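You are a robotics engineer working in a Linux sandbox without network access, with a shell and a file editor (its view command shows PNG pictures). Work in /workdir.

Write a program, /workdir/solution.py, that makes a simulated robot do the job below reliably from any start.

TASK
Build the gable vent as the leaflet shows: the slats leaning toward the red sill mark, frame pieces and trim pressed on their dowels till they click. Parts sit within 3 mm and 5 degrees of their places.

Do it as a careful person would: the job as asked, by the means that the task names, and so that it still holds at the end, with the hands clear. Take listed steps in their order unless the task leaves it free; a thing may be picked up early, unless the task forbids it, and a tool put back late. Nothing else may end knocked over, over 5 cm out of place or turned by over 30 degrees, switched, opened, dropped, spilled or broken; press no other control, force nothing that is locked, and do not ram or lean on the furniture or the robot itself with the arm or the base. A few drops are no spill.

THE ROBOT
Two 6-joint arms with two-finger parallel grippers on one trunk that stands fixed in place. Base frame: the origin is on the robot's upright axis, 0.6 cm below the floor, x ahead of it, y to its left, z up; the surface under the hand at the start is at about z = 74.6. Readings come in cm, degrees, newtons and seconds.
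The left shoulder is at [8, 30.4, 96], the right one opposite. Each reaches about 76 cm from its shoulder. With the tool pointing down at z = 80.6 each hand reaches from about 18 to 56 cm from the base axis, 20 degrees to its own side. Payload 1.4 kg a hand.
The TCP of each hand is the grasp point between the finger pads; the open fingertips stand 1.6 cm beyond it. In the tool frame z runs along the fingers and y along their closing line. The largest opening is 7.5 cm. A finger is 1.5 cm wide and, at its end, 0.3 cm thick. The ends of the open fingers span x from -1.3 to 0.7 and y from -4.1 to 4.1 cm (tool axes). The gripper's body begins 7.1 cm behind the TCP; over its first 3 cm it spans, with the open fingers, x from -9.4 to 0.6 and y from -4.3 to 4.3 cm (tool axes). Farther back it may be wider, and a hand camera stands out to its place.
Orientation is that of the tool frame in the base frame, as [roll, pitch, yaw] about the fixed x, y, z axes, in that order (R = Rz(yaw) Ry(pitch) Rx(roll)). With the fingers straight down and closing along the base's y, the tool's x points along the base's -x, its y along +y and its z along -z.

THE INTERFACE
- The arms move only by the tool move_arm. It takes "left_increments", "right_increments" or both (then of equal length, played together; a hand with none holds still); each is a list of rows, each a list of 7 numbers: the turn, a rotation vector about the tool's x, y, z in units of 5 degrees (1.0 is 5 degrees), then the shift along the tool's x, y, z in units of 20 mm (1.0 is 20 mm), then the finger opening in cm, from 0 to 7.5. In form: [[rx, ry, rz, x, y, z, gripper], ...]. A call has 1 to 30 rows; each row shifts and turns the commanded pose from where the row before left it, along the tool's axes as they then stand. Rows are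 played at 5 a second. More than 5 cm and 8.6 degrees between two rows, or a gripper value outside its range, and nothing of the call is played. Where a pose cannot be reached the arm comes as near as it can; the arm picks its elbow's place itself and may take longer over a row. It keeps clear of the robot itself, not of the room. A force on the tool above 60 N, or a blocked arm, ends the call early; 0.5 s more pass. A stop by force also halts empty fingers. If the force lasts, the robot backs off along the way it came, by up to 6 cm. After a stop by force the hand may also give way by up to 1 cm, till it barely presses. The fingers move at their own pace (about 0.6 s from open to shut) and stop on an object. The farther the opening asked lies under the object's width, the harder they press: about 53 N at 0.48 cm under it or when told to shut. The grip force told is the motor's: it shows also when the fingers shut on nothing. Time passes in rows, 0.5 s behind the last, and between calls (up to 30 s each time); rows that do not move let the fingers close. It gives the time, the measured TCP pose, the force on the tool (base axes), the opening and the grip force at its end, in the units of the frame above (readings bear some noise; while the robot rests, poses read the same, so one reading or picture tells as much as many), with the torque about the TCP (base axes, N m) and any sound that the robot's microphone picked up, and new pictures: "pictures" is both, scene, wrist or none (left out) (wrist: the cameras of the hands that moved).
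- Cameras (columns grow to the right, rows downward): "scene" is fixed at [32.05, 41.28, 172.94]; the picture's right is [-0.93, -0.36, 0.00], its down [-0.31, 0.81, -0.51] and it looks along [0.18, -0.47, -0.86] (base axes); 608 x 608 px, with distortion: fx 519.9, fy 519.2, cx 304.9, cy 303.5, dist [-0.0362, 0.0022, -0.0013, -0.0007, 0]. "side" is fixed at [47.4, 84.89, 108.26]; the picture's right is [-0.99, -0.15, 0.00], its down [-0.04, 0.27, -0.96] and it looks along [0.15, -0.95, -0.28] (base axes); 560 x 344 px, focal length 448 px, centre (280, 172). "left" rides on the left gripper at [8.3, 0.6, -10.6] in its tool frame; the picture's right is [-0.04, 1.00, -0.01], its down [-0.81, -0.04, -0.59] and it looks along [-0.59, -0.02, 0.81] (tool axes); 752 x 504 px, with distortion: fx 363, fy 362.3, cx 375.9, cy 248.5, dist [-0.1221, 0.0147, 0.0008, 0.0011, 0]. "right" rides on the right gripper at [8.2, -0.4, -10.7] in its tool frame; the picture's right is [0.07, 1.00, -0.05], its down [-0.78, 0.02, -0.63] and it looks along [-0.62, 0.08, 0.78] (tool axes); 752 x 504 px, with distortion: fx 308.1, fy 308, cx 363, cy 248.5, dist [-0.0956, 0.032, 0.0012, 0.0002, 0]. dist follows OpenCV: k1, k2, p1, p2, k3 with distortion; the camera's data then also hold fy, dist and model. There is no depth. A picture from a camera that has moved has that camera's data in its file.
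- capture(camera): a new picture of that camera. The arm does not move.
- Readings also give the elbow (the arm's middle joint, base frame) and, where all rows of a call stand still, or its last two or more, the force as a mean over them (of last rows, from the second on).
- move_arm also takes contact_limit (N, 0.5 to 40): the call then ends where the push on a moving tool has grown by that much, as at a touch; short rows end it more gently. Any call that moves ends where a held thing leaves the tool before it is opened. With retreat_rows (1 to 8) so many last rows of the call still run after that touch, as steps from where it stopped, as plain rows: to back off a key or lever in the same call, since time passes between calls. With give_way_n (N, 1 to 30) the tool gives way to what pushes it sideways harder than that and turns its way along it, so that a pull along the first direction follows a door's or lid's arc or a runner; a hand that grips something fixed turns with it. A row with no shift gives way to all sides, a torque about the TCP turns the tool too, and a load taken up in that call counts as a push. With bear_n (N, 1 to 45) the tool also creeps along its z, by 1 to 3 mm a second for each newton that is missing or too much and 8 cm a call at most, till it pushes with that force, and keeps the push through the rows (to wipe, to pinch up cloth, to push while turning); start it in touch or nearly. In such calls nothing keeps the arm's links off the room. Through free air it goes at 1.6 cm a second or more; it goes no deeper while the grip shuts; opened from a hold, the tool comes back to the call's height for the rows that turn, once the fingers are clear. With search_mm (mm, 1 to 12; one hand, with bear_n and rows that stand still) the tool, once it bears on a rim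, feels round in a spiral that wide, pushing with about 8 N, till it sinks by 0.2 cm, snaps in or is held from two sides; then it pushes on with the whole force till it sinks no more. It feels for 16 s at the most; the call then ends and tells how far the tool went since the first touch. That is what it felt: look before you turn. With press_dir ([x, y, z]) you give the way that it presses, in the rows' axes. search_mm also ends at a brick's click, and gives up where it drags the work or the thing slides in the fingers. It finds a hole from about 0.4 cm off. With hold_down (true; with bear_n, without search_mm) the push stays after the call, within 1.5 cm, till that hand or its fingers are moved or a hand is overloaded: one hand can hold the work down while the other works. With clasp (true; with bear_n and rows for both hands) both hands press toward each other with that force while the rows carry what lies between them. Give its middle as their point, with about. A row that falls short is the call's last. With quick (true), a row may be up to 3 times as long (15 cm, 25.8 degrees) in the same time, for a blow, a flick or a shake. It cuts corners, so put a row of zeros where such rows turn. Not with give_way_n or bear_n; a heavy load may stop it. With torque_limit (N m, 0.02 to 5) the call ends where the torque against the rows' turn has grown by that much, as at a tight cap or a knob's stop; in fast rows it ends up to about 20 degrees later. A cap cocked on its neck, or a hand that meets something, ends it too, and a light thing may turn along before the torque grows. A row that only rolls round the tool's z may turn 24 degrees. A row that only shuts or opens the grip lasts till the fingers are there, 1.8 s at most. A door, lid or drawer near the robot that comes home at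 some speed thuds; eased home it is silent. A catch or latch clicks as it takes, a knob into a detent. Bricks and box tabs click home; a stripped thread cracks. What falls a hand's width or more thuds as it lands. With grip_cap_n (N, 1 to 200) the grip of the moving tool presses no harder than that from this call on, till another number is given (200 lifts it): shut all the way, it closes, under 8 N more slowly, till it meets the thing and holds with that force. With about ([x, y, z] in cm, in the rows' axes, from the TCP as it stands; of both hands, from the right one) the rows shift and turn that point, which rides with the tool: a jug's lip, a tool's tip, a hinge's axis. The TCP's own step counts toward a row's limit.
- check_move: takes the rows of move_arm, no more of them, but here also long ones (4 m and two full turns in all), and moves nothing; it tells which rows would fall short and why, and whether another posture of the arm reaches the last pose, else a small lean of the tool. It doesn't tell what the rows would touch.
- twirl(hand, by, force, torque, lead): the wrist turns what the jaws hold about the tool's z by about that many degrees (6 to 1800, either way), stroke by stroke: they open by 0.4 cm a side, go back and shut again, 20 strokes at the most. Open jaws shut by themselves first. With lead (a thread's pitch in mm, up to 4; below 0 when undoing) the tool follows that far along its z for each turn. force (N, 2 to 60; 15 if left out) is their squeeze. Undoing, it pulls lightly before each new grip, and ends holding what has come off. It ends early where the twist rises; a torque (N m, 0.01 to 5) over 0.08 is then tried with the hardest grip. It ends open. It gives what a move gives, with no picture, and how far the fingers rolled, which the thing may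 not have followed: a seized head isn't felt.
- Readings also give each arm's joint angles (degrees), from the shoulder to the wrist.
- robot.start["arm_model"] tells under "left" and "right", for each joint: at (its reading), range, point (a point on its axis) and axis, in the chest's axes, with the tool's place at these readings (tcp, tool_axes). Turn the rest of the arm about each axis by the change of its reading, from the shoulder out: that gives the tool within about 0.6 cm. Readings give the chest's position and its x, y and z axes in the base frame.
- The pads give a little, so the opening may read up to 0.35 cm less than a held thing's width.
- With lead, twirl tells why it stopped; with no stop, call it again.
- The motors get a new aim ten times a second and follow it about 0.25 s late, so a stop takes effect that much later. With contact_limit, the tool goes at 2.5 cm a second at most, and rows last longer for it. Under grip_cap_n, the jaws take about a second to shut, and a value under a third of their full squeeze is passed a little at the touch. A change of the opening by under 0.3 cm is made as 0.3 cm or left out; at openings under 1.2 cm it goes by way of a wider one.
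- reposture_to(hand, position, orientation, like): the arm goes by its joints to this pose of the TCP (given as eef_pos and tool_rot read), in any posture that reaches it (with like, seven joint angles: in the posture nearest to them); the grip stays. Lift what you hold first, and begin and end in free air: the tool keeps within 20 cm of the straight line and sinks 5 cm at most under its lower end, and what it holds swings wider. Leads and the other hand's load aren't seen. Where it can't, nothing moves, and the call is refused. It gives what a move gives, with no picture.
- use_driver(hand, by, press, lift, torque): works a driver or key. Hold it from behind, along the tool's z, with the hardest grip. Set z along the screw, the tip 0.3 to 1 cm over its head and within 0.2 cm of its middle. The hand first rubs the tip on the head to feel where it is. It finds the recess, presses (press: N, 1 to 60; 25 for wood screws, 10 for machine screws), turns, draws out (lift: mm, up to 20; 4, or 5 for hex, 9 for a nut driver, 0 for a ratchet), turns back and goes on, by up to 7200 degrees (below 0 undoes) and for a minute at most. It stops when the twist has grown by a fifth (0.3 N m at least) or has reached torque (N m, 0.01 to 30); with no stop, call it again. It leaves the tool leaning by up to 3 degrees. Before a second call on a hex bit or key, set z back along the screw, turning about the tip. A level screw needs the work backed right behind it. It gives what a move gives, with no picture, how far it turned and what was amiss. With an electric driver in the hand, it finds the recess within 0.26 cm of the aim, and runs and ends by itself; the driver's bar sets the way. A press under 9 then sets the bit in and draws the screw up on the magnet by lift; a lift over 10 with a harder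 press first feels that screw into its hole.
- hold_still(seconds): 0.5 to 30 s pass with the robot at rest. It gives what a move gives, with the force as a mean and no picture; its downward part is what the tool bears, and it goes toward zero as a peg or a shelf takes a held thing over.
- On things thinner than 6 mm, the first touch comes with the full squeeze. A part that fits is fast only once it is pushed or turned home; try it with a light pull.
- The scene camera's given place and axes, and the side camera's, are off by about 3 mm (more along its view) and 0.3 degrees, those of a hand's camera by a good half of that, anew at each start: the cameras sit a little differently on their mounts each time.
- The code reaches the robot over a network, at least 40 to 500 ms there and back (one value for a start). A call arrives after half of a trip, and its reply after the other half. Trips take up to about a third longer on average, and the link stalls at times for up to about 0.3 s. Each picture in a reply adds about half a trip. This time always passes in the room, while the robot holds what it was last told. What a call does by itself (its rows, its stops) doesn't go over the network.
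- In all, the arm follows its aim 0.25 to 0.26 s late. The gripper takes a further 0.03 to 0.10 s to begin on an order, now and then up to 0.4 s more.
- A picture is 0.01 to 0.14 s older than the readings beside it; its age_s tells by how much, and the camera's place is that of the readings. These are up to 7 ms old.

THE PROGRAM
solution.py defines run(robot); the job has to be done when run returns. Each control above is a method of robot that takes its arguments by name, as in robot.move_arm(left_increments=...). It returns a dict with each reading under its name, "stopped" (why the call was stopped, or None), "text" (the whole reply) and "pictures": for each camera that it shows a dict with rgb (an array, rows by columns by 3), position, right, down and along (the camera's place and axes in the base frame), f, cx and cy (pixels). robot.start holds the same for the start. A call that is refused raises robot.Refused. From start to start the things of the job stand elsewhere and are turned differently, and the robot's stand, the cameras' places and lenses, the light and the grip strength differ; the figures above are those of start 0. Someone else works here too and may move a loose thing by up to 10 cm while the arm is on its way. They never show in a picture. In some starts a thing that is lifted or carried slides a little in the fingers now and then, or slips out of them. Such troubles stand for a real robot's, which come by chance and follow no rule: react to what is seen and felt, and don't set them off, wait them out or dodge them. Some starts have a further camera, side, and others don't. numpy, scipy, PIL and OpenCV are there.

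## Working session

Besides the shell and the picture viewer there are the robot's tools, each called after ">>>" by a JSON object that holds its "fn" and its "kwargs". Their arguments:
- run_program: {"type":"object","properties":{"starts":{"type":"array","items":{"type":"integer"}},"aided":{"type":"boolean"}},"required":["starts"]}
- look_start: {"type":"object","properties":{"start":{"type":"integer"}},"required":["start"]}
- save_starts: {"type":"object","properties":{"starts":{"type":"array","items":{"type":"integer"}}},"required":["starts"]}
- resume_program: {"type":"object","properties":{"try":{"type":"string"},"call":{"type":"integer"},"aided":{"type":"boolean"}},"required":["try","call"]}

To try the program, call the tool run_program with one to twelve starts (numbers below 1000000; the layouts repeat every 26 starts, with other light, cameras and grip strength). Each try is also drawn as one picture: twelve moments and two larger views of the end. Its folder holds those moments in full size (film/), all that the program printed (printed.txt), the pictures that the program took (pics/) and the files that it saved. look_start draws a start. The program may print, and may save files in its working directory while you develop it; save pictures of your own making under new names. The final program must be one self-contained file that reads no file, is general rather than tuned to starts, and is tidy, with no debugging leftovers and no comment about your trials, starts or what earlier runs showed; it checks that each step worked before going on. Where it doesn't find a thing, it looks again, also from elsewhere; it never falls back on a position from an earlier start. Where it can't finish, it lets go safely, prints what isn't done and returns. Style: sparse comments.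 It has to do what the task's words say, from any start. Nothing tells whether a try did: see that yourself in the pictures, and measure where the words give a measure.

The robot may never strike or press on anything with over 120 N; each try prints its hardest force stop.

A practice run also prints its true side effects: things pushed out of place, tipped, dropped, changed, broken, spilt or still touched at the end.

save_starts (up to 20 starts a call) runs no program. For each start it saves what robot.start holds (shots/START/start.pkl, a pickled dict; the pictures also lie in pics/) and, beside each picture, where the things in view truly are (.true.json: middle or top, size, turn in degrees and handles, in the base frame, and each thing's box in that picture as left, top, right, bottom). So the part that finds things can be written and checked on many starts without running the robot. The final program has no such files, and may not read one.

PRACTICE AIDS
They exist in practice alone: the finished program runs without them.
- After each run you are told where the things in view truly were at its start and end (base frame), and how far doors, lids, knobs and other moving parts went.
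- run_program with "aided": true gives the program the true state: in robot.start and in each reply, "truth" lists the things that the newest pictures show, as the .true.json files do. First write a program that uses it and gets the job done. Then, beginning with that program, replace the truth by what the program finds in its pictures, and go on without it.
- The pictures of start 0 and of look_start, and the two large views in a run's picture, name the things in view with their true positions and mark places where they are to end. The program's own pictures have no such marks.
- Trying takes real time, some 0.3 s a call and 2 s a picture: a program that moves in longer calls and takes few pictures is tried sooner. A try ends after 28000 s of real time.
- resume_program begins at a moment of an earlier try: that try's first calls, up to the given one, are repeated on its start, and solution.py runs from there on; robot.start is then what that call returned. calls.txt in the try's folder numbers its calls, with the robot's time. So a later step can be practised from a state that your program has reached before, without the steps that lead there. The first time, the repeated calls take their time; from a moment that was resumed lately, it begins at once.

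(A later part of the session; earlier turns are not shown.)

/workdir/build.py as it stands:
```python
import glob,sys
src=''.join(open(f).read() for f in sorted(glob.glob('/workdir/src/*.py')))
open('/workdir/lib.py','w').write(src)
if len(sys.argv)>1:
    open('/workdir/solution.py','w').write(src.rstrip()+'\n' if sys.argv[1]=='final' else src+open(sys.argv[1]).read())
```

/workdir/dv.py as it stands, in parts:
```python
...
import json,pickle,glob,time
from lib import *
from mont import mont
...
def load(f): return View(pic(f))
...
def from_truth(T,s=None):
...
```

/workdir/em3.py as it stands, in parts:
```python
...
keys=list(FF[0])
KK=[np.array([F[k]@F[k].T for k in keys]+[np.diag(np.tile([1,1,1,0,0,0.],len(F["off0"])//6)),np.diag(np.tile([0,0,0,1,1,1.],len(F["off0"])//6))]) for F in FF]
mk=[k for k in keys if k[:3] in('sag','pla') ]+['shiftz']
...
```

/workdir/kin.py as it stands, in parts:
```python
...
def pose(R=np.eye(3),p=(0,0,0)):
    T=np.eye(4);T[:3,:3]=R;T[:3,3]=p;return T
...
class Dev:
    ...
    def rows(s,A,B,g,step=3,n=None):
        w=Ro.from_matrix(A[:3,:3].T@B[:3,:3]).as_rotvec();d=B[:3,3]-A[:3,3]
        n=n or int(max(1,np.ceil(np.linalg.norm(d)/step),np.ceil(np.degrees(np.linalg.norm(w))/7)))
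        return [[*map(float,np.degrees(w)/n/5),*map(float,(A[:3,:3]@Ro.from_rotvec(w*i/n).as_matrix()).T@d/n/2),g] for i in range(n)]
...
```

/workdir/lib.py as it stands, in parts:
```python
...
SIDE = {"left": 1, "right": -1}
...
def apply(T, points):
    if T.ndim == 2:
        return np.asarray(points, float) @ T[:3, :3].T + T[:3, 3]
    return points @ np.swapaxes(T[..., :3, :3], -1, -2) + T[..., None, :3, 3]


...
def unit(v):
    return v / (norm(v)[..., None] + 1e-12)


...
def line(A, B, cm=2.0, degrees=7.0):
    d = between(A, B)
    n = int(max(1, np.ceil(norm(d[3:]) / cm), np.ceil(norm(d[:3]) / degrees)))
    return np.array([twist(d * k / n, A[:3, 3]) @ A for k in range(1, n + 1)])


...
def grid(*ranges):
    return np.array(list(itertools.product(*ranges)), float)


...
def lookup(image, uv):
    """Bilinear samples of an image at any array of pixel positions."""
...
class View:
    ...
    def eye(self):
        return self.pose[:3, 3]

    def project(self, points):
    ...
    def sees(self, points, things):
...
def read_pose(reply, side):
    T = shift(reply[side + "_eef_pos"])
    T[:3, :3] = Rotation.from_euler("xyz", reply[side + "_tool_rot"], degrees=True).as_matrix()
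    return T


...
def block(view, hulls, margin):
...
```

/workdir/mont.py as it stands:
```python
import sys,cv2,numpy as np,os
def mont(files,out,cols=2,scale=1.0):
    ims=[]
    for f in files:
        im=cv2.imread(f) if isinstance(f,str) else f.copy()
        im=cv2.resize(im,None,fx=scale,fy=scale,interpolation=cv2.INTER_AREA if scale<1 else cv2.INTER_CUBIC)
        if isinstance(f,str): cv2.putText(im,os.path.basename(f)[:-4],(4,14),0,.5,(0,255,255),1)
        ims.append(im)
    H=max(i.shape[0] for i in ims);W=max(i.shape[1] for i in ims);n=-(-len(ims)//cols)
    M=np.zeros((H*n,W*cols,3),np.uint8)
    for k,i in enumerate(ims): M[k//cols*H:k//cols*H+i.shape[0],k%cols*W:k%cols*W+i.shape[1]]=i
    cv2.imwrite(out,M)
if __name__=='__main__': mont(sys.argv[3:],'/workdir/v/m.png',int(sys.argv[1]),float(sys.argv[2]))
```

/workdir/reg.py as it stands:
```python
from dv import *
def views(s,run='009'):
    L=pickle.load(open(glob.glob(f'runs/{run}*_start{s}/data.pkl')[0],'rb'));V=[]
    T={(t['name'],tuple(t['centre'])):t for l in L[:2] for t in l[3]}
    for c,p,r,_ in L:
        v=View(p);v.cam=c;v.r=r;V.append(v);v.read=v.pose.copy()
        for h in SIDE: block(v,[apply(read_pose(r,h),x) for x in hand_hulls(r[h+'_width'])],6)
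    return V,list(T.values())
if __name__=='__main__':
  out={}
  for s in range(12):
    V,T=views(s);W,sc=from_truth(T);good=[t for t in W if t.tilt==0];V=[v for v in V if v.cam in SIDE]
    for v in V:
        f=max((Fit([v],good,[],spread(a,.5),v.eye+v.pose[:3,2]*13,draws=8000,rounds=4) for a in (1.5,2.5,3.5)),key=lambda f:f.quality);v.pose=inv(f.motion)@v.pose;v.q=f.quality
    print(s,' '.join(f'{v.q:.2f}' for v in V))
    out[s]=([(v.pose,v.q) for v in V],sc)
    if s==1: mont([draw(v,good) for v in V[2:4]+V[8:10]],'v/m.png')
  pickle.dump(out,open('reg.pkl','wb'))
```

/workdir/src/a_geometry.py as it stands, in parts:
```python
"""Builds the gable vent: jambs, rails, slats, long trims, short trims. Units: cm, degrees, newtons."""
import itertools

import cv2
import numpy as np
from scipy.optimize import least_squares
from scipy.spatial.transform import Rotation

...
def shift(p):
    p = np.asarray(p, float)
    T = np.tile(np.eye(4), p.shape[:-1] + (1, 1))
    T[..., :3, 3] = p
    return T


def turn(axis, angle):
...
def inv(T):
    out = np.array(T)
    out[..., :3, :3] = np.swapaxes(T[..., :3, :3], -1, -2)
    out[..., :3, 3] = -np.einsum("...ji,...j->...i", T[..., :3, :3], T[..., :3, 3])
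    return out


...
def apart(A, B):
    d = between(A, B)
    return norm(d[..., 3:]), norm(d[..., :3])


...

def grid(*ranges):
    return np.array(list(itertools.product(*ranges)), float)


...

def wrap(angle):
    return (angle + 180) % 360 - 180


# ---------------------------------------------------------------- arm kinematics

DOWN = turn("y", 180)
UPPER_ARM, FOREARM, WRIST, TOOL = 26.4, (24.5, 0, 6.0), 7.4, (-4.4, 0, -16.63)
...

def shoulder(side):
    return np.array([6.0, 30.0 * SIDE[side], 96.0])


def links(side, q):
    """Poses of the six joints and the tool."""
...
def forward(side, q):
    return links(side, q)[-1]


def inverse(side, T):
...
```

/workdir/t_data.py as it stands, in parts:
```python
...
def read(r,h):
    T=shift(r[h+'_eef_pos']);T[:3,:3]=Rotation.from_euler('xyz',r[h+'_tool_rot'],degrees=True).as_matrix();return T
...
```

View /workdir/v/m.png

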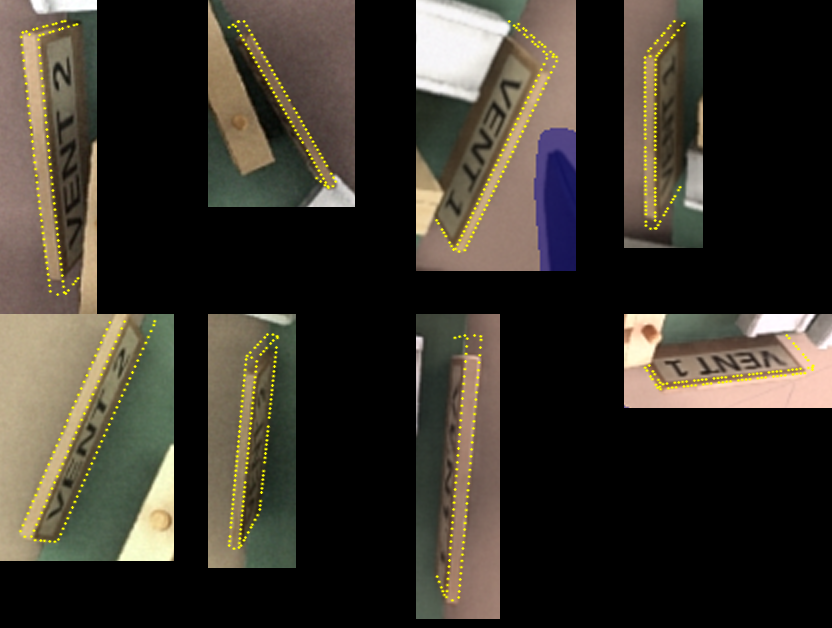

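```bash
cd /workdir && sed -i 's/F\["off0"\]/F["offc0"]/g' em3.py && python3 em3.py && cat > col.py <<'EOF'
from reg import *
R=pickle.load(open('reg.pkl','rb'));rows=[]
def faces(t):
    P=[];N=[]
    for c,h in t.shape.boxes[1:] if t.kind=='frame' else t.shape.boxes[:1]:
        for k in range(3):
            for s in(-1,1):
                g=[np.linspace(-1,1,max(1,int(x/.8))+2)[1:-1] for x in h];g[k]=[s];p=c+grid(*g)*h;P+=list(p);N+=[s*np.eye(3)[k]]*len(p)
    return apply(t.pose,np.array(P)),np.array(N)@t.pose[:3,:3].T
for s in range(12):
    V,T=views(s);W,sc=from_truth(T);sv=[v for v in V if v.cam=='scene'][-1];V=[v for v in V if v.cam in SIDE]
    for v,(p,q) in zip(V,R[s][0]): v.pose=p
    for i,v in enumerate(V+[sv]):
        for t in W:
            if t.tilt: continue
            P,N=faces(t);ok=v.sees(P,W)&((unit(v.eye-P)*N).sum(1)>.3)
            for c,n in zip(lookup(v.smooth,v.project(P[ok])),N[ok]): rows.append((s,['left','right','scene'].index(v.cam),['frame','pine','cedar','white','green'].index(t.shape.material),n[2],*c))
        fr=[t for t in W if t.kind=='frame'][0]
        P=fr.middle+grid(range(-22,-15,2),range(-6,7,3),[-.5]);ok=v.sees(P,W)
        for c in lookup(v.smooth,v.project(P[ok])): rows.append((s,['left','right','scene'].index(v.cam),5,1,*c))
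A=np.array(rows);np.save('col.npy',A);ims=[]
for s in range(12):
  for mode in (0,1):
    im=np.full((300,300,3),255,np.uint8);a=A[A[:,0]==s];L=np.log(a[:,4:]+12)
    u,w=(L[:,0]-L[:,1]),(L[:,1]-L[:,2]) if mode==0 else (L[:,1]-3.5)/2.8
    for x in np.arange(-.6,1,.2): cv2.line(im,(int(120+x*180),0),(int(120+x*180),300),(220,220,220));cv2.line(im,(0,int(240-x*300)),(300,int(240-x*300)),(220,220,220))
    for m,x,y in list(zip(a[:,2],u,w))[::2]: cv2.circle(im,(int(120+x*180),int(240-y*300)),1,[(200,200,0),(0,170,255),(0,0,200),(0,0,0),(0,170,0),(255,0,255)][int(m)],-1)
    cv2.putText(im,str(s),(4,16),0,.6,(0,0,0));ims.append(im)
mont(ims,'v/m.png',6)
EOF
python3 col.py
```

```text
-460.3639520116489 gain0=0.28 play1=0.25 play2=0.13 play3=0.13 shift=0.27 brot=0.07 mrot=0.10 msh=0.14 offc0=0.49 offc1=0.11 offc3=1.87 offc4=1.54 offc5=2.51 white0=0.11 white2=0.05 white3=0.08 brotc=0.64 nr=0.15 np=0.04
{'sag1': 0.05, 'play1': -0.08, 'sag2': 0.06, 'play2': -0.26, 'sag3': 0.21, 'play3': 0.11, 'sag4': 0.31, 'play4': 0.16, 'shiftz': 0.0}
```

View /workdir/v/m.png

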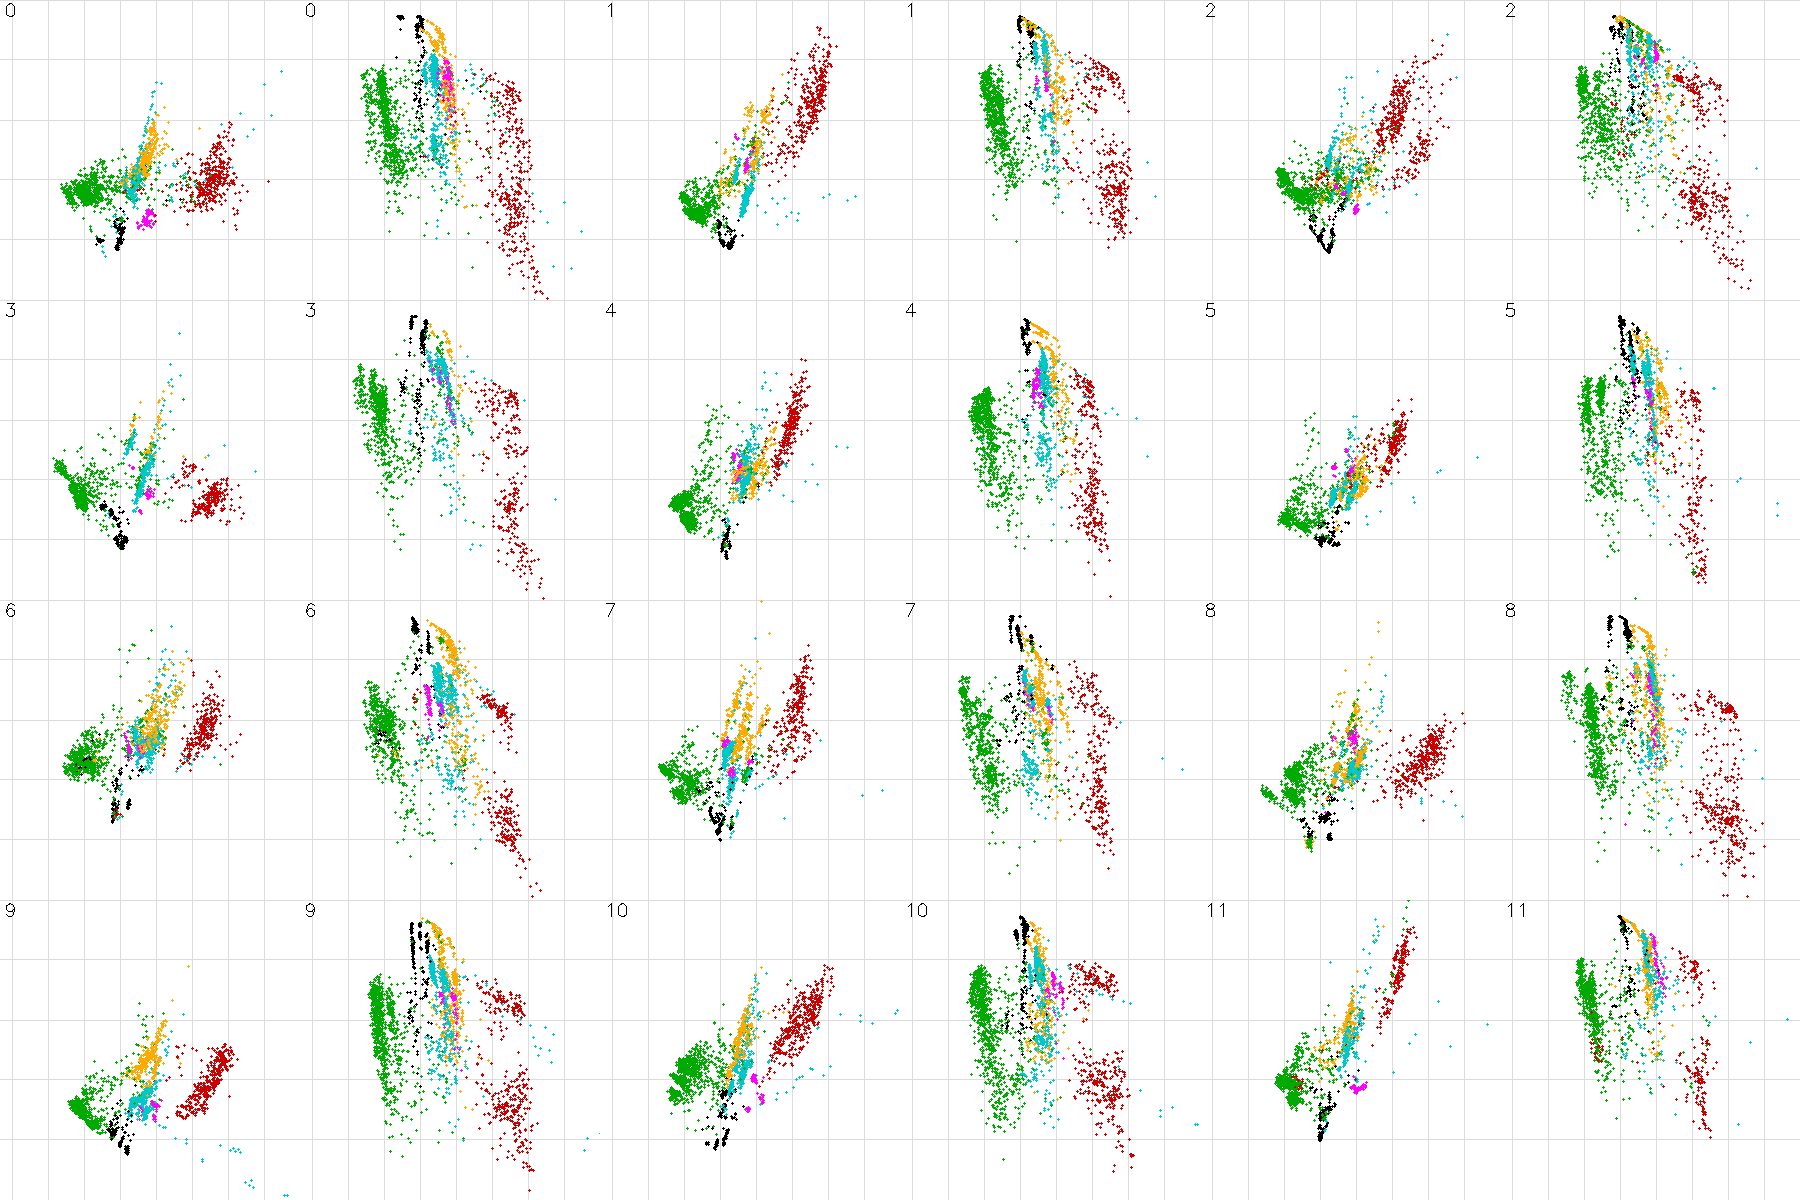

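```bash
cd /workdir && python3 - <<'EOF'
s=open('src/a_geometry.py').read()
s=s.replace('''import itertools

import cv2
import numpy as np
from scipy.optimize import least_squares
''','''import copy
import itertools

import cv2
import numpy as np
''')
s=s.replace('''def grid(*ranges):''','''def carry(pose, pivot):
    """Turns a twist in a pose's own axes into one about the pivot in base axes."""
    R = pose[:3, :3]
    return np.block([[R, 0 * R], [np.radians(np.cross(R.T, pivot - pose[:3, 3]).T), R]])


def grid(*ranges):''')
s=s.replace('''def wrap(angle):
    return (angle + 180) % 360 - 180
''','''def wrap(angle):
    return (angle + 180) % 360 - 180


def ramp(value, zero, one):
    return np.clip((value - zero) / (one - zero), 0, 1)
''')
s=s.rstrip()+'''


def screws(side, q, pivot):
    """The twist about the pivot that a degree of each joint makes; a column for each joint."""
    joints = links(side, q)
    axes = np.stack([T[..., :3, k] for T, k in zip(joints, (2, 1, 1, 1, 0, 2))], -2)
    levers = np.stack([pivot - T[..., :3, 3] for T in joints[:6]], -2)
    return np.swapaxes(np.concatenate([axes, np.radians(np.cross(axes, levers))], -1), -1, -2)


def own_load(side, q):
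    """The torques (N m) that the arm's weight puts on its joints."""
    joints, weight, moment, torques = links(side, q), 0, 0, []
    for T, k, (centre, newtons) in zip(joints[5::-1], (2, 0, 1, 1, 1, 2), LINK_WEIGHTS[::-1]):
        weight, moment = weight + newtons, moment + newtons * (T[..., :3, :3] @ centre + T[..., :3, 3])
        torques.append((np.cross(Z, moment - weight * T[..., :3, 3]) * T[..., :3, k]).sum(-1) / 100)
    return np.stack(torques[::-1], -1)


'''
s=s.replace('''

def shoulder(side):''','''LINK_WEIGHTS = [((0, 0, 0), 0), ((0, 0, 13), 10), ((12, 0, 5), 10), ((0, 0, -3), 4), ((0, 0, -2), 4), ((0, 0, -7), 7)]


def shoulder(side):''')
open('src/a_geometry.py','w').write(s)
EOF
sed -i 's/^from lib import \*/from lib import *\nfrom scipy.optimize import least_squares/' dv.py
cat > t_fric.py <<'EOF'
import pickle
def run(robot):
    r=robot.start;aim={h:inverse(h,read_pose(r,h)) for h in SIDE};log=[];rng=np.random.default_rng(1)
    def go(Q,tag,n0=1,rest=1,**kw):
        nonlocal r
        for n in range(n0,200):
            P={h:forward(h,np.linspace(aim[h],Q[h],n+1)) for h in Q};ab=np.array([apart(p[:-1],p[1:]) for p in P.values()])
            if ab[:,0].max()<3 and ab[:,1].max()<8: break
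        rows={}
        for h in Q:
            S=inv(P[h][:-1])@P[h][1:];rows[h]=np.c_[Rotation.from_matrix(S[:,:3,:3]).as_rotvec(degrees=True)/5,S[:,:3,3]/2,np.full(n,0)].tolist()+[[0]*7]*rest
        for i in range(0,n+rest,30):
            r=robot.move_arm(**{h+'_increments':rows[h][i:i+30] for h in Q},**kw)
            for k in r:
                if 'reach' in k or k=='stopped' and r[k]: print(k,r[k])
        aim.update(Q)
        log.append((tag,dict(aim),{k:v for k,v in r.items() if k not in('pictures','truth')}))
    fr=[t for t in r['truth'] if t['name'].startswith('scre')][0];c=np.array(fr['centre'])
    for az,tilt in((0,-20),(80,-10)):
        Q={h:inverse(h,shift((42,12*SIDE[h]+(8*SIDE[h] if az else 0),86))@turn('z',-az*SIDE[h])@turn('y',tilt)@DOWN) for h in SIDE}
        go(Q,'go')
        for k in range(45):
            s=[3,1,.5][k%15//5]
            go({h:(Q[h] if s>2 else aim[h])+rng.normal(size=6)*s*[.6,1,.7,.7,1,1] for h in SIDE},'rnd',n0=2)
            if k%5==4: go(dict(aim),'zero')
    go({h:np.array([SIDE[h]*20,-10,10,-45,0,0.]) for h in SIDE},'go')
    h='right'
    for az,tilt in((0,0),(0,-20),(90,-20)):
        T=shift((38,c[1],c[2]+2.5))@turn('z',az)@turn('y',tilt)@DOWN
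        go({h:inverse(h,shift((0,0,8))@T)},'go');go({h:inverse(h,T)},'go',n0=6)
        for k in range(14):
            go({h:inverse(h,shift((0,0,-.7*k))@T)},'press',n0=2,rest=3)
            if r['right_contact_force'][2]>35 or r['stopped']: break
        go({h:inverse(h,shift((0,0,8))@T)},'go',n0=6)
    pickle.dump(log,open('log.pkl','wb'))
EOF
python3 build.py t_fric.py
```

```text
(no output)
```

>>> {"fn": "run_program", "kwargs": {"starts": [0,1,8], "aided": true}}

```text
start 0: the program ran to its end; ended at 220 s after 157 calls; force stops 0; side effects: none; picture: runs/010_start0/film.png
truly, at the start (base frame, cm): screened back frame middle [58.8, -15.2, 75.6], turned -94.0 degrees; cedar slat middle [32.6, -37.8, 77.9], turned 98.0 degrees; cedar slat middle [36.8, -36.8, 77.9], turned 90.0 degrees; cedar slat middle [40.3, -36.8, 77.9], turned 90.0 degrees; cedar slat middle [43.9, -36.8, 77.9], turned 90.0 degrees; cedar slat middle [47.4, -36.8, 77.9], turned 90.0 degrees; left jamb middle [47.8, 17.9, 78.2], turned 84.0 degrees; right jamb middle [51.5, 8.0, 78.2], turned -102.0 degrees; frame rail middle [51.9, -36.8, 78.2], turned -99.0 degrees; frame rail middle [58.8, -35.8, 78.2], turned 82.0 degrees; long trim middle [55.6, 30.6, 76.1], turned -91.0 degrees; long trim middle [49.3, 24.3, 76.1], turned 82.0 degrees; short trim middle [34.7, -50.7, 76.1], turned 12.0 degrees; short trim middle [61.3, -52.7, 76.1], turned 104.0 degrees; slat board middle [46.1, -41.3, 76.9], turned -90.0 degrees; jamb board middle [48.6, 20.4, 76.9], turned -97.0 degrees
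truly, at the end (base frame, cm): screened back frame middle [58.8, -15.2, 75.6], turned -94.0 degrees; cedar slat middle [32.6, -37.8, 77.9], turned 98.0 degrees; cedar slat middle [36.8, -36.8, 77.9], turned 90.0 degrees; cedar slat middle [40.3, -36.8, 77.9], turned 90.0 degrees; cedar slat middle [43.9, -36.8, 77.9], turned 90.0 degrees; cedar slat middle [47.4, -36.8, 77.9], turned 90.0 degrees; left jamb middle [47.8, 17.9, 78.2], turned 84.0 degrees; right jamb middle [51.5, 8.0, 78.2], turned -102.0 degrees; frame rail middle [51.9, -36.8, 78.2], turned -99.0 degrees; frame rail middle [58.8, -35.8, 78.2], turned 82.0 degrees; long trim middle [55.6, 30.6, 76.1], turned -91.0 degrees; long trim middle [49.3, 24.3, 76.1], turned 82.0 degrees; short trim middle [34.7, -50.7, 76.1], turned 12.0 degrees; short trim middle [61.3, -52.7, 76.1], turned 104.0 degrees; slat board middle [46.1, -41.3, 76.9], turned -90.0 degrees; jamb board middle [48.6, 20.4, 76.9], turned -97.0 degrees

start 1: the program ran to its end; ended at 218 s after 162 calls; force stops 0; side effects: none; picture: runs/010_start1/film.png
truly, at the start (base frame, cm): screened back frame middle [56.8, 0.7, 75.0], turned -88.0 degrees; cedar slat middle [38.3, -25.8, 77.4], turned 82.0 degrees; cedar slat middle [41.7, -27.2, 77.4], turned 82.0 degrees; cedar slat middle [45.3, -27.7, 77.4], turned 82.0 degrees; cedar slat middle [48.9, -28.3, 77.4], turned 82.0 degrees; cedar slat middle [51.2, -28.5, 77.4], turned 82.0 degrees; left jamb middle [43.3, 27.5, 77.7], turned 96.0 degrees; right jamb middle [41.7, 19.3, 77.7], turned 107.0 degrees; frame rail middle [57.5, -30.7, 77.7], turned 93.0 degrees; frame rail middle [67.0, -26.5, 75.8], turned 37.0 degrees; long trim middle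 [48.8, 42.8, 75.6], turned -74.0 degrees; long trim middle [45.0, 34.5, 75.6], turned 99.0 degrees; short trim middle [40.4, -42.6, 75.6], turned -157.0 degrees; short trim middle [67.8, -38.3, 75.2], turned 72.0 degrees; jamb board middle [46.6, 32.3, 76.3], turned -73.0 degrees; slat board middle [50.5, -33.2, 76.3], turned -98.0 degrees
truly, at the end (base frame, cm): screened back frame middle [56.8, 0.7, 75.0], turned -88.0 degrees; cedar slat middle [38.3, -25.8, 77.4], turned 82.0 degrees; cedar slat middle [41.7, -27.2, 77.4], turned 82.0 degrees; cedar slat middle [45.3, -27.7, 77.4], turned 82.0 degrees; cedar slat middle [48.9, -28.3, 77.4], turned 82.0 degrees; cedar slat middle [51.2, -28.5, 77.4], turned 82.0 degrees; left jamb middle [43.3, 27.5, 77.7], turned 96.0 degrees; right jamb middle [41.7, 19.3, 77.7], turned 107.0 degrees; frame rail middle [57.5, -30.7, 77.7], turned 93.0 degrees; frame rail middle [67.0, -26.5, 75.8], turned 37.0 degrees; long trim middle [48.8, 42.8, 75.6], turned -74.0 degrees; long trim middle [45.0, 34.5, 75.6], turned 99.0 degrees; short trim middle [40.4, -42.6, 75.6], turned -157.0 degrees; short trim middle [67.8, -38.3, 75.2], turned 72.0 degrees; jamb board middle [46.6, 32.3, 76.3], turned -73.0 degrees; slat board middle [50.5, -33.2, 76.3], turned -98.0 degrees

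start 8: the program ran to its end; ended at 247 s after 158 calls; force stops 0; side effects: none; picture: runs/010_start8/film.png
truly, at the start (base frame, cm): screened back frame middle [58.8, -9.8, 75.8], turned -97.0 degrees; cedar slat middle [28.3, -33.1, 78.2], turned 90.0 degrees; cedar slat middle [32.1, -33.1, 78.2], turned 90.0 degrees; cedar slat middle [35.9, -33.2, 78.2], turned 90.0 degrees; cedar slat middle [39.6, -33.2, 78.2], turned 90.0 degrees; cedar slat middle [43.4, -33.2, 78.2], turned 90.0 degrees; left jamb middle [48.7, 15.3, 78.6], turned -82.0 degrees; right jamb middle [48.4, 23.0, 78.6], turned -85.0 degrees; frame rail middle [59.3, -33.4, 77.7], turned 90.0 degrees; frame rail middle [51.2, -32.6, 76.6], turned 59.0 degrees; long trim middle [48.6, 36.0, 76.4], turned 93.0 degrees; long trim middle [48.3, 29.4, 76.4], turned -86.0 degrees; short trim middle [35.2, -51.2, 76.4], turned 29.0 degrees; short trim middle [46.3, -48.3, 76.4], turned -96.0 degrees; slat board middle [42.0, -38.0, 77.2], turned -90.0 degrees; jamb board middle [49.7, 25.3, 77.2], turned -87.0 degrees
truly, at the end (base frame, cm): screened back frame middle [58.8, -9.8, 75.8], turned -97.0 degrees; cedar slat middle [28.3, -33.1, 78.2], turned 90.0 degrees; cedar slat middle [32.1, -33.1, 78.2], turned 90.0 degrees; cedar slat middle [35.9, -33.2, 78.2], turned 90.0 degrees; cedar slat middle [39.6, -33.2, 78.2], turned 90.0 degrees; cedar slat middle [43.4, -33.2, 78.2], turned 90.0 degrees; left jamb middle [48.7, 15.3, 78.6], turned -82.0 degrees; right jamb middle [48.4, 23.0, 78.6], turned -85.0 degrees; frame rail middle [59.3, -33.4, 77.7], turned 90.0 degrees; frame rail middle [51.2, -32.6, 76.6], turned 59.0 degrees; long trim middle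 [48.6, 36.0, 76.4], turned 93.0 degrees; long trim middle [48.3, 29.4, 76.4], turned -86.0 degrees; short trim middle [35.2, -51.2, 76.4], turned 29.0 degrees; short trim middle [46.3, -48.3, 76.4], turned -96.0 degrees; slat board middle [42.0, -38.0, 77.2], turned -90.0 degrees; jamb board middle [49.7, 25.3, 77.2], turned -87.0 degrees
```

```bash
cd /workdir && ls runs | tail -3 && cat > fr.py <<'EOF'
from dv import *
f=sorted(glob.glob('runs/*_start0/log.pkl'))[-1];L=pickle.load(open(f,'rb'));h='right'
A=np.array([l[1][h] for l in L]);Q=np.array([inverse(h,read_pose(l[2],h)) for l in L])
for i in range(1,22): print(L[i][0],A[i]-A[i-1],Q[i]-Q[i-1],A[i]-Q[i])
for i,l in enumerate(L):
    if l[0]=='press':
        r=l[2];T=read_pose(r,h);S=screws(h,Q[i],T[:3,3]);F=np.array(r.get(h+'_mean force',r[h+'_contact_force']))
        print(T[:3,3],F,A[i]-Q[i],-(S[:3].T@r[h+'_wrist_torque']+np.degrees(S[3:].T@F)/100))
EOF
python3 fr.py
```

```text
010_start0
010_start1
010_start8
rnd [-0.97  1.74  0.77  0.62  0.09  1.64] [-0.47  1.75  0.08 -0.13 -0.08  0.96] [-0.36  0.53  0.42  0.08 -0.19  0.33]
rnd [-0.44 -2.51 -0.75 -1.2   3.8   1.38] [-0.31 -0.73  0.02 -0.86  2.75  1.26] [-0.49 -1.25 -0.34 -0.26  0.86  0.45]
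rnd [ 5.22 -2.56 -0.81  4.87 -1.94 -1.03] [ 4.67 -2.62 -0.69  4.15 -0.67 -0.55] [ 0.07 -1.2  -0.46  0.47 -0.42 -0.04]
rnd [-3.94  0.5   0.59 -4.09 -1.83 -3.51] [-3.57 -0.03  0.3  -3.99 -1.78 -3.28] [-0.3  -0.67 -0.17  0.37 -0.47 -0.26]
rnd [ 1.71 -0.38  2.13 -0.24 -3.85  0.58] [ 1.13  0.09  1.3   0.21 -3.71  0.14] [ 0.28 -1.14  0.65 -0.09 -0.61  0.17]
zero [0. 0. 0. 0. 0. 0.] [ 0.01  0.01 -0.02  0.01 -0.   -0.01] [ 0.26 -1.15  0.67 -0.1  -0.6   0.19]
rnd [ 0.14  0.76 -1.15  0.18  1.22 -0.3 ] [ 0.22  0.07 -0.28 -0.02  0.21  0.02] [ 0.18 -0.47 -0.21  0.11  0.41 -0.13]
rnd [-0.07 -0.45  0.54  0.14 -1.63 -1.2 ] [ 0.04 -0.11  0.1   0.01 -0.59 -0.78] [ 0.08 -0.8   0.23  0.23 -0.63 -0.55]
rnd [ 0.53  0.26 -0.07 -0.18  1.06 -2.25] [ 0.37  0.09 -0.13  0.06  0.08 -2.28] [ 0.24 -0.64  0.29 -0.01  0.35 -0.51]
rnd [-0.08  0.67  0.85  0.27 -0.88 -1.51] [-0.   -0.02  0.47 -0.11 -0.12 -1.46] [ 0.16  0.06  0.68  0.37 -0.41 -0.57]
rnd [ 0.02  0.01 -0.5   0.33 -1.03  0.67] [ 0.06  0.06 -0.01  0.21 -1.16 -0.12] [ 0.12  0.01  0.19  0.49 -0.28  0.22]
zero [0. 0. 0. 0. 0. 0.] [0. 0. 0. 0. 0. 0.] [ 0.12  0.01  0.19  0.49 -0.28  0.22]
rnd [-0.38  0.29 -0.29 -0.18 -0.17  0.27] [-0.25 -0.    0.03 -0.06  0.05  0.15] [-0.    0.31 -0.14  0.38 -0.5   0.34]
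rnd [ 0.   -0.56 -0.38  0.51 -0.03 -0.03] [ 0.01 -0.04 -0.    0.45 -0.07 -0.  ] [-0.01 -0.21 -0.52  0.44 -0.46  0.31]
rnd [ 0.25 -0.3  -0.37 -0.32 -0.2   0.81] [ 0.11 -0.01 -0.41  0.18 -0.06  0.68] [ 0.13 -0.5  -0.48 -0.06 -0.59  0.44]
rnd [-0.19  0.12  0.25  0.23  0.99  0.1 ] [ 0.   -0.06  0.12 -0.13  0.12  0.11] [-0.06 -0.32 -0.35  0.31  0.28  0.44]
rnd [-0.5   0.41 -0.2  -0.41  0.32  0.66] [-0.19  0.07  0.04 -0.05  0.25  0.44] [-0.38  0.02 -0.59 -0.06  0.34  0.65]
zero [0. 0. 0. 0. 0. 0.] [-0.16 -0.04  0.04 -0.04  0.05  0.16] [-0.21  0.06 -0.63 -0.02  0.29  0.5 ]
rnd [-2.72  2.26 -3.86 -0.17  2.72  7.4 ] [-2.63  1.9  -4.11 -0.08  2.62  7.51] [-0.3   0.42 -0.38 -0.11  0.4   0.39]
rnd [ 2.39 -3.46  7.1   3.89 -1.82 -2.56] [ 1.97 -2.35  6.73  2.98 -0.93 -1.81] [ 0.12 -0.68 -0.01  0.79 -0.49 -0.37]
rnd [-0.08  1.25 -4.34 -5.43  2.79 -4.63] [-0.02  0.09 -3.66 -4.24  2.01 -4.33] [ 0.05  0.48 -0.7  -0.39  0.29 -0.66]
[ 38.22 -15.07  78.53] [-0.28 -0.44  1.74] [-0.    0.48  0.4  -0.36 -0.22 -0.4 ] [ 0.07  0.46  0.08 -0.22 -0.01 -0.05]
[ 38.2  -15.06  77.86] [-0.51 -0.4   2.52] [-0.04  0.64  0.22 -0.25 -0.19 -0.36] [ 0.02  0.67  0.12 -0.31 -0.05 -0.05]
[ 38.22 -15.08  77.21] [ 0.   -0.07  2.18] [ 0.02  0.63  0.36 -0.47 -0.22 -0.32] [-0.02  0.66  0.29 -0.15 -0.03 -0.04]
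[ 38.29 -15.09  76.53] [0.05 0.1  2.13] [ 0.06  0.65  0.41 -0.45 -0.19 -0.36] [-0.05  0.65  0.29 -0.15 -0.05 -0.02]
[ 38.27 -15.07  76.02] [-0.24 -0.36  4.31] [ 0.04  0.87  0.53 -0.88 -0.22 -0.34] [ 0.09  1.36  0.53 -0.27 -0.07 -0.  ]
[ 38.25 -15.02  75.98] [ 0.52 -0.49  7.25] [-0.04  1.8   0.69 -1.98 -0.22 -0.26] [ 0.29  2.61  1.39 -0.09 -0.1   0.03]
[ 38.28 -15.03  75.95] [-2.84 -1.97 10.28] [-0.01  2.73  0.9  -3.1  -0.22 -0.29] [ 0.21  2.87  0.39 -1.12 -0.12 -0.08]
[ 38.28 -15.02  75.9 ] [-4.39 -2.51 14.72] [-0.03  3.68  0.99 -4.15 -0.22 -0.27] [ 0.2   4.    0.42 -1.7  -0.15 -0.06]
[ 38.25 -14.97  75.86] [-6.27 -3.71 18.59] [-0.12  4.69  1.01 -5.17 -0.22 -0.28] [ 0.3   4.98  0.28 -2.26 -0.06 -0.11]
[ 38.27 -15.    75.82] [-6.55 -3.38 22.07] [-0.07  5.51  1.32 -6.53 -0.2  -0.23] [ 0.13  6.11  0.76 -2.45 -0.17 -0.12]
[ 38.29 -15.01  75.78] [-6.18 -3.62 25.61] [-0.01  6.37  1.57 -7.83 -0.28 -0.29] [ 0.28  7.37  1.43 -2.53 -0.21 -0.11]
[ 38.31 -14.99  75.73] [-5.51 -3.33 29.59] [-0.01  6.85  2.41 -9.78 -0.32 -0.29] [ 0.32  8.85  2.28 -2.6  -0.17 -0.07]
[ 38.23 -15.05  75.54] [-5.57 -3.26 31.54] [  0.     7.35   2.82 -11.35  -0.26  -0.31] [ 0.31  9.42  2.44 -2.81 -0.22 -0.05]
[ 38.12 -15.08  75.31] [-5.67 -3.5  34.39] [  0.15   7.96   2.87 -12.5   -0.66  -0.46] [ 0.36 10.38  2.8  -2.96 -0.28 -0.07]
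[ 38.27 -14.98  78.57] [0.43 0.06 2.14] [-0.05  0.49  0.57 -0.53 -0.18 -0.04] [ 0.01  0.7   0.56  0.09  0.   -0.04]
[ 38.24 -14.96  77.9 ] [ 0.5  -0.2   2.99] [-0.12  0.65  0.41 -0.44 -0.12  0.02] [ 0.14  0.99  0.73  0.13  0.06 -0.01]
[ 38.25 -15.01  77.14] [ 0.35 -0.32  2.38] [-0.02  0.54  0.42 -0.44 -0.16  0.03] [ 0.15  0.78  0.53  0.09  0.05 -0.02]
[ 38.25 -14.99  76.44] [ 0.1  -0.26  2.96] [-0.03  0.62  0.27 -0.24 -0.21  0.02] [ 0.1   0.95  0.57  0.07  0.06 -0.01]
[ 38.26 -15.    76.32] [-1.89 -1.    7.89] [-0.01  1.63  0.47 -1.45 -0.21  0.  ] [ 0.05  2.28  0.78 -0.15 -0.01 -0.  ]
[ 38.28 -15.05  76.27] [-4.72 -1.33 12.85] [ 0.08  2.8   0.65 -2.79 -0.21  0.01] [-0.2   3.37  0.61 -0.65 -0.04  0.02]
[ 38.27 -15.01  76.23] [-6.53 -2.9  19.66] [-0.03  3.97  0.85 -4.21 -0.12  0.03] [ 0.03  5.17  1.02 -0.96 -0.01 -0.02]
[ 38.27 -15.02  76.19] [-8.77 -3.65 25.08] [-0.01  5.21  0.93 -5.53 -0.12  0.01] [-0.06  6.41  1.02 -1.42 -0.04 -0.05]
[ 38.19 -15.04  75.96] [-11.91  -5.3   31.49] [-0.04  6.15  0.95 -6.7  -0.14 -0.03] [-0.02  7.82  0.75 -2.04  0.09 -0.16]
[ 38.11 -15.13  75.75] [-12.87  -5.39  35.29] [ 0.02  7.12  0.99 -8.05 -0.13 -0.12] [-0.07  8.84  1.03 -2.17  0.08 -0.12]
[ 38.11 -15.11  75.7 ] [-15.15  -6.53  40.78] [-0.    8.27  1.23 -9.66 -0.14 -0.16] [-0.08 10.14  1.   -2.63  0.13 -0.21]
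[ 38.27 -15.08  78.4 ] [-0.67  0.21  2.41] [-0.32  0.3   0.39 -0.09  0.7   0.49] [-0.11  0.66  0.24 -0.14 -0.08  0.1 ]
[ 38.22 -15.1   77.79] [0.13 0.36 2.49] [-0.32  0.54  0.27 -0.21  0.7   0.49] [-0.05  0.77  0.51 -0.01 -0.05  0.07]
[ 38.17 -15.1   77.  ] [-1.08 -0.29  2.27] [-0.34  0.44  0.18 -0.11  0.66  0.48] [-0.05  0.51 -0.04 -0.27 -0.02  0.07]
[ 38.19 -15.08  76.41] [-0.13  0.3   2.12] [-0.37  0.64  0.17 -0.19  0.7   0.54] [-0.07  0.64  0.35 -0.03 -0.02  0.06]
[ 38.16 -15.12  76.23] [-1.54 -0.21  7.7 ] [-0.31  1.49  0.35 -1.33  0.65  0.45] [-0.15  2.26  0.86 -0.25 -0.14  0.08]
[ 38.16 -15.12  76.18] [-3.31 -0.98 11.41] [-0.31  2.57  0.54 -2.6   0.65  0.45] [-0.2   3.21  0.86 -0.56 -0.13  0.09]
[ 38.14 -15.11  76.13] [-4.48 -2.13 17.33] [-0.34  3.7   0.64 -3.82  0.66  0.48] [-0.04  4.73  1.22 -0.97 -0.07  0.14]
[ 38.15 -15.05  76.06] [-6.94 -3.54 22.2 ] [-0.41  4.69  0.91 -5.13  0.64  0.63] [ 0.05  5.77  0.94 -1.61 -0.16  0.28]
[ 38.13 -15.04  76.  ] [-9.02 -4.81 27.76] [-0.22  5.84  0.92 -6.26  0.21  0.74] [ 0.08  7.19  1.04 -2.05 -0.19  0.28]
[ 38.   -15.07  75.74] [-7.93 -4.27 31.01] [-0.19  6.39  1.43 -8.02  0.12  1.25] [ 0.11  8.43  2.02 -1.83 -0.23  0.31]
[ 37.95 -15.07  75.6 ] [-10.26  -5.7   35.36] [-0.08  7.4   1.42 -9.16 -0.16  1.38] [ 0.17  9.38  1.73 -2.37 -0.3   0.35]
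[ 37.97 -15.06  75.53] [-11.    -7.1   40.42] [  0.08   8.4    1.64 -10.53  -0.45   1.74] [ 0.52 10.78  2.1  -2.66 -0.28  0.42]
```

```bash
cd /workdir && cat > fr.py <<'EOF'
from dv import *
for f in sorted(glob.glob('runs/010*/log.pkl')):
  L=pickle.load(open(f,'rb'))
  for h in SIDE:
    A=np.array([l[1][h] for l in L]);Q=np.array([inverse(h,read_pose(l[2],h)) for l in L]);E=(A-Q)[1:];dQ=np.diff(Q,axis=0);rnd=np.array([l[0]=='rnd' for l in L])[1:]
    for half in (np.arange(len(E))<55,np.arange(len(E))>55):
        up=np.array([E[rnd&half&(dQ[:,j]>.3),j].mean() for j in range(6)]);dn=np.array([E[rnd&half&(dQ[:,j]<-.3),j].mean() for j in range(6)])
        print(f[9:15],h[0],'band',(up-dn)/2,'bias',(up+dn)/2,'sd',np.array([E[rnd&half&(dQ[:,j]>.3),j].std() for j in range(6)]))
  tq=[]
  for i,l in enumerate(L):
        r=l[2];T=read_pose(r,h);S=screws(h,Q[i],T[:3,3]);F=np.array(r.get(h+'_mean force',r[h+'_contact_force']));tq.append(-(S[:3].T@r[h+'_wrist_torque']+np.degrees(S[3:].T@F)/100))
  tq=np.array(tq);print('  K',np.array([np.polyfit((A-Q)[:,j],tq[:,j],1)[0] for j in range(6)]),'res',np.array([np.std(tq[:,j]-np.polyval(np.polyfit((A-Q)[:,j],tq[:,j],1),(A-Q)[:,j])) for j in range(6)]))
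EOF
python3 fr.py
```

```text
start0 l band [0.25 0.79 0.33 0.37 0.5  0.46] bias [-0.03 -0.25  0.18 -0.18 -0.04 -0.07] sd [0.07 0.14 0.32 0.25 0.15 0.12]
start0 l band [0.26 0.76 0.45 0.28 0.48 0.42] bias [ 0.01 -0.09  0.02 -0.12  0.06 -0.09] sd [0.15 0.14 0.32 0.24 0.15 0.22]
start0 r band [0.26 0.77 0.33 0.31 0.53 0.42] bias [-0.13 -0.19 -0.1   0.1   0.06  0.06] sd [0.09 0.11 0.32 0.24 0.17 0.12]
start0 r band [0.23 0.79 0.47 0.45 0.48 0.42] bias [-0.04 -0.08 -0.25  0.27  0.04 -0.  ] sd [0.09 0.13 0.3  0.26 0.14 0.13]
  K [0.56 1.17 1.05 0.26 0.04 0.18] res [0.21 0.8  0.88 0.73 0.11 0.1 ]
start1 l band [0.25 0.79 0.34 0.41 0.6  0.41] bias [-0.02 -0.13 -0.16  0.03 -0.07 -0.03] sd [0.08 0.18 0.14 0.29 0.16 0.07]
start1 l band [0.23 0.8  0.32 0.32 0.56 0.42] bias [ 0.05 -0.13  0.01 -0.05 -0.08 -0.1 ] sd [0.09 0.14 0.25 0.18 0.17 0.12]
start1 r band [0.2  0.83 0.59 0.5  0.47 0.42] bias [ 0.   -0.2   0.05 -0.    0.03  0.05] sd [0.08 0.18 0.22 0.19 0.2  0.13]
start1 r band [0.25 0.69 0.43 0.44 0.5  0.44] bias [ 0.02 -0.03 -0.28  0.22  0.04  0.01] sd [0.09 0.16 0.2  0.29 0.12 0.16]
  K [0.65 1.14 1.22 0.28 0.08 0.18] res [0.21 0.8  0.73 0.74 0.13 0.11]
start8 l band [0.21 0.75 0.38 0.53 0.44 0.36] bias [ 0.08 -0.03 -0.2  -0.02 -0.12 -0.09] sd [0.11 0.18 0.26 0.32 0.14 0.15]
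start8 l band [0.23 0.77 0.44 0.42 0.46 0.37] bias [ 0.09  0.05 -0.23 -0.02 -0.13 -0.13] sd [0.1  0.17 0.24 0.21 0.09 0.13]
start8 r band [0.2  0.85 0.39 0.54 0.37 0.32] bias [-0.03 -0.1  -0.11 -0.07 -0.01  0.06] sd [0.1  0.11 0.29 0.11 0.16 0.18]
start8 r band [0.21 0.75 0.39 0.43 0.44 0.33] bias [ 0.04  0.08 -0.43  0.22 -0.08 -0.07] sd [0.13 0.13 0.17 0.21 0.15 0.15]
  K [0.7  1.14 1.3  0.27 0.06 0.16] res [0.2  0.86 0.87 0.76 0.12 0.11]
```

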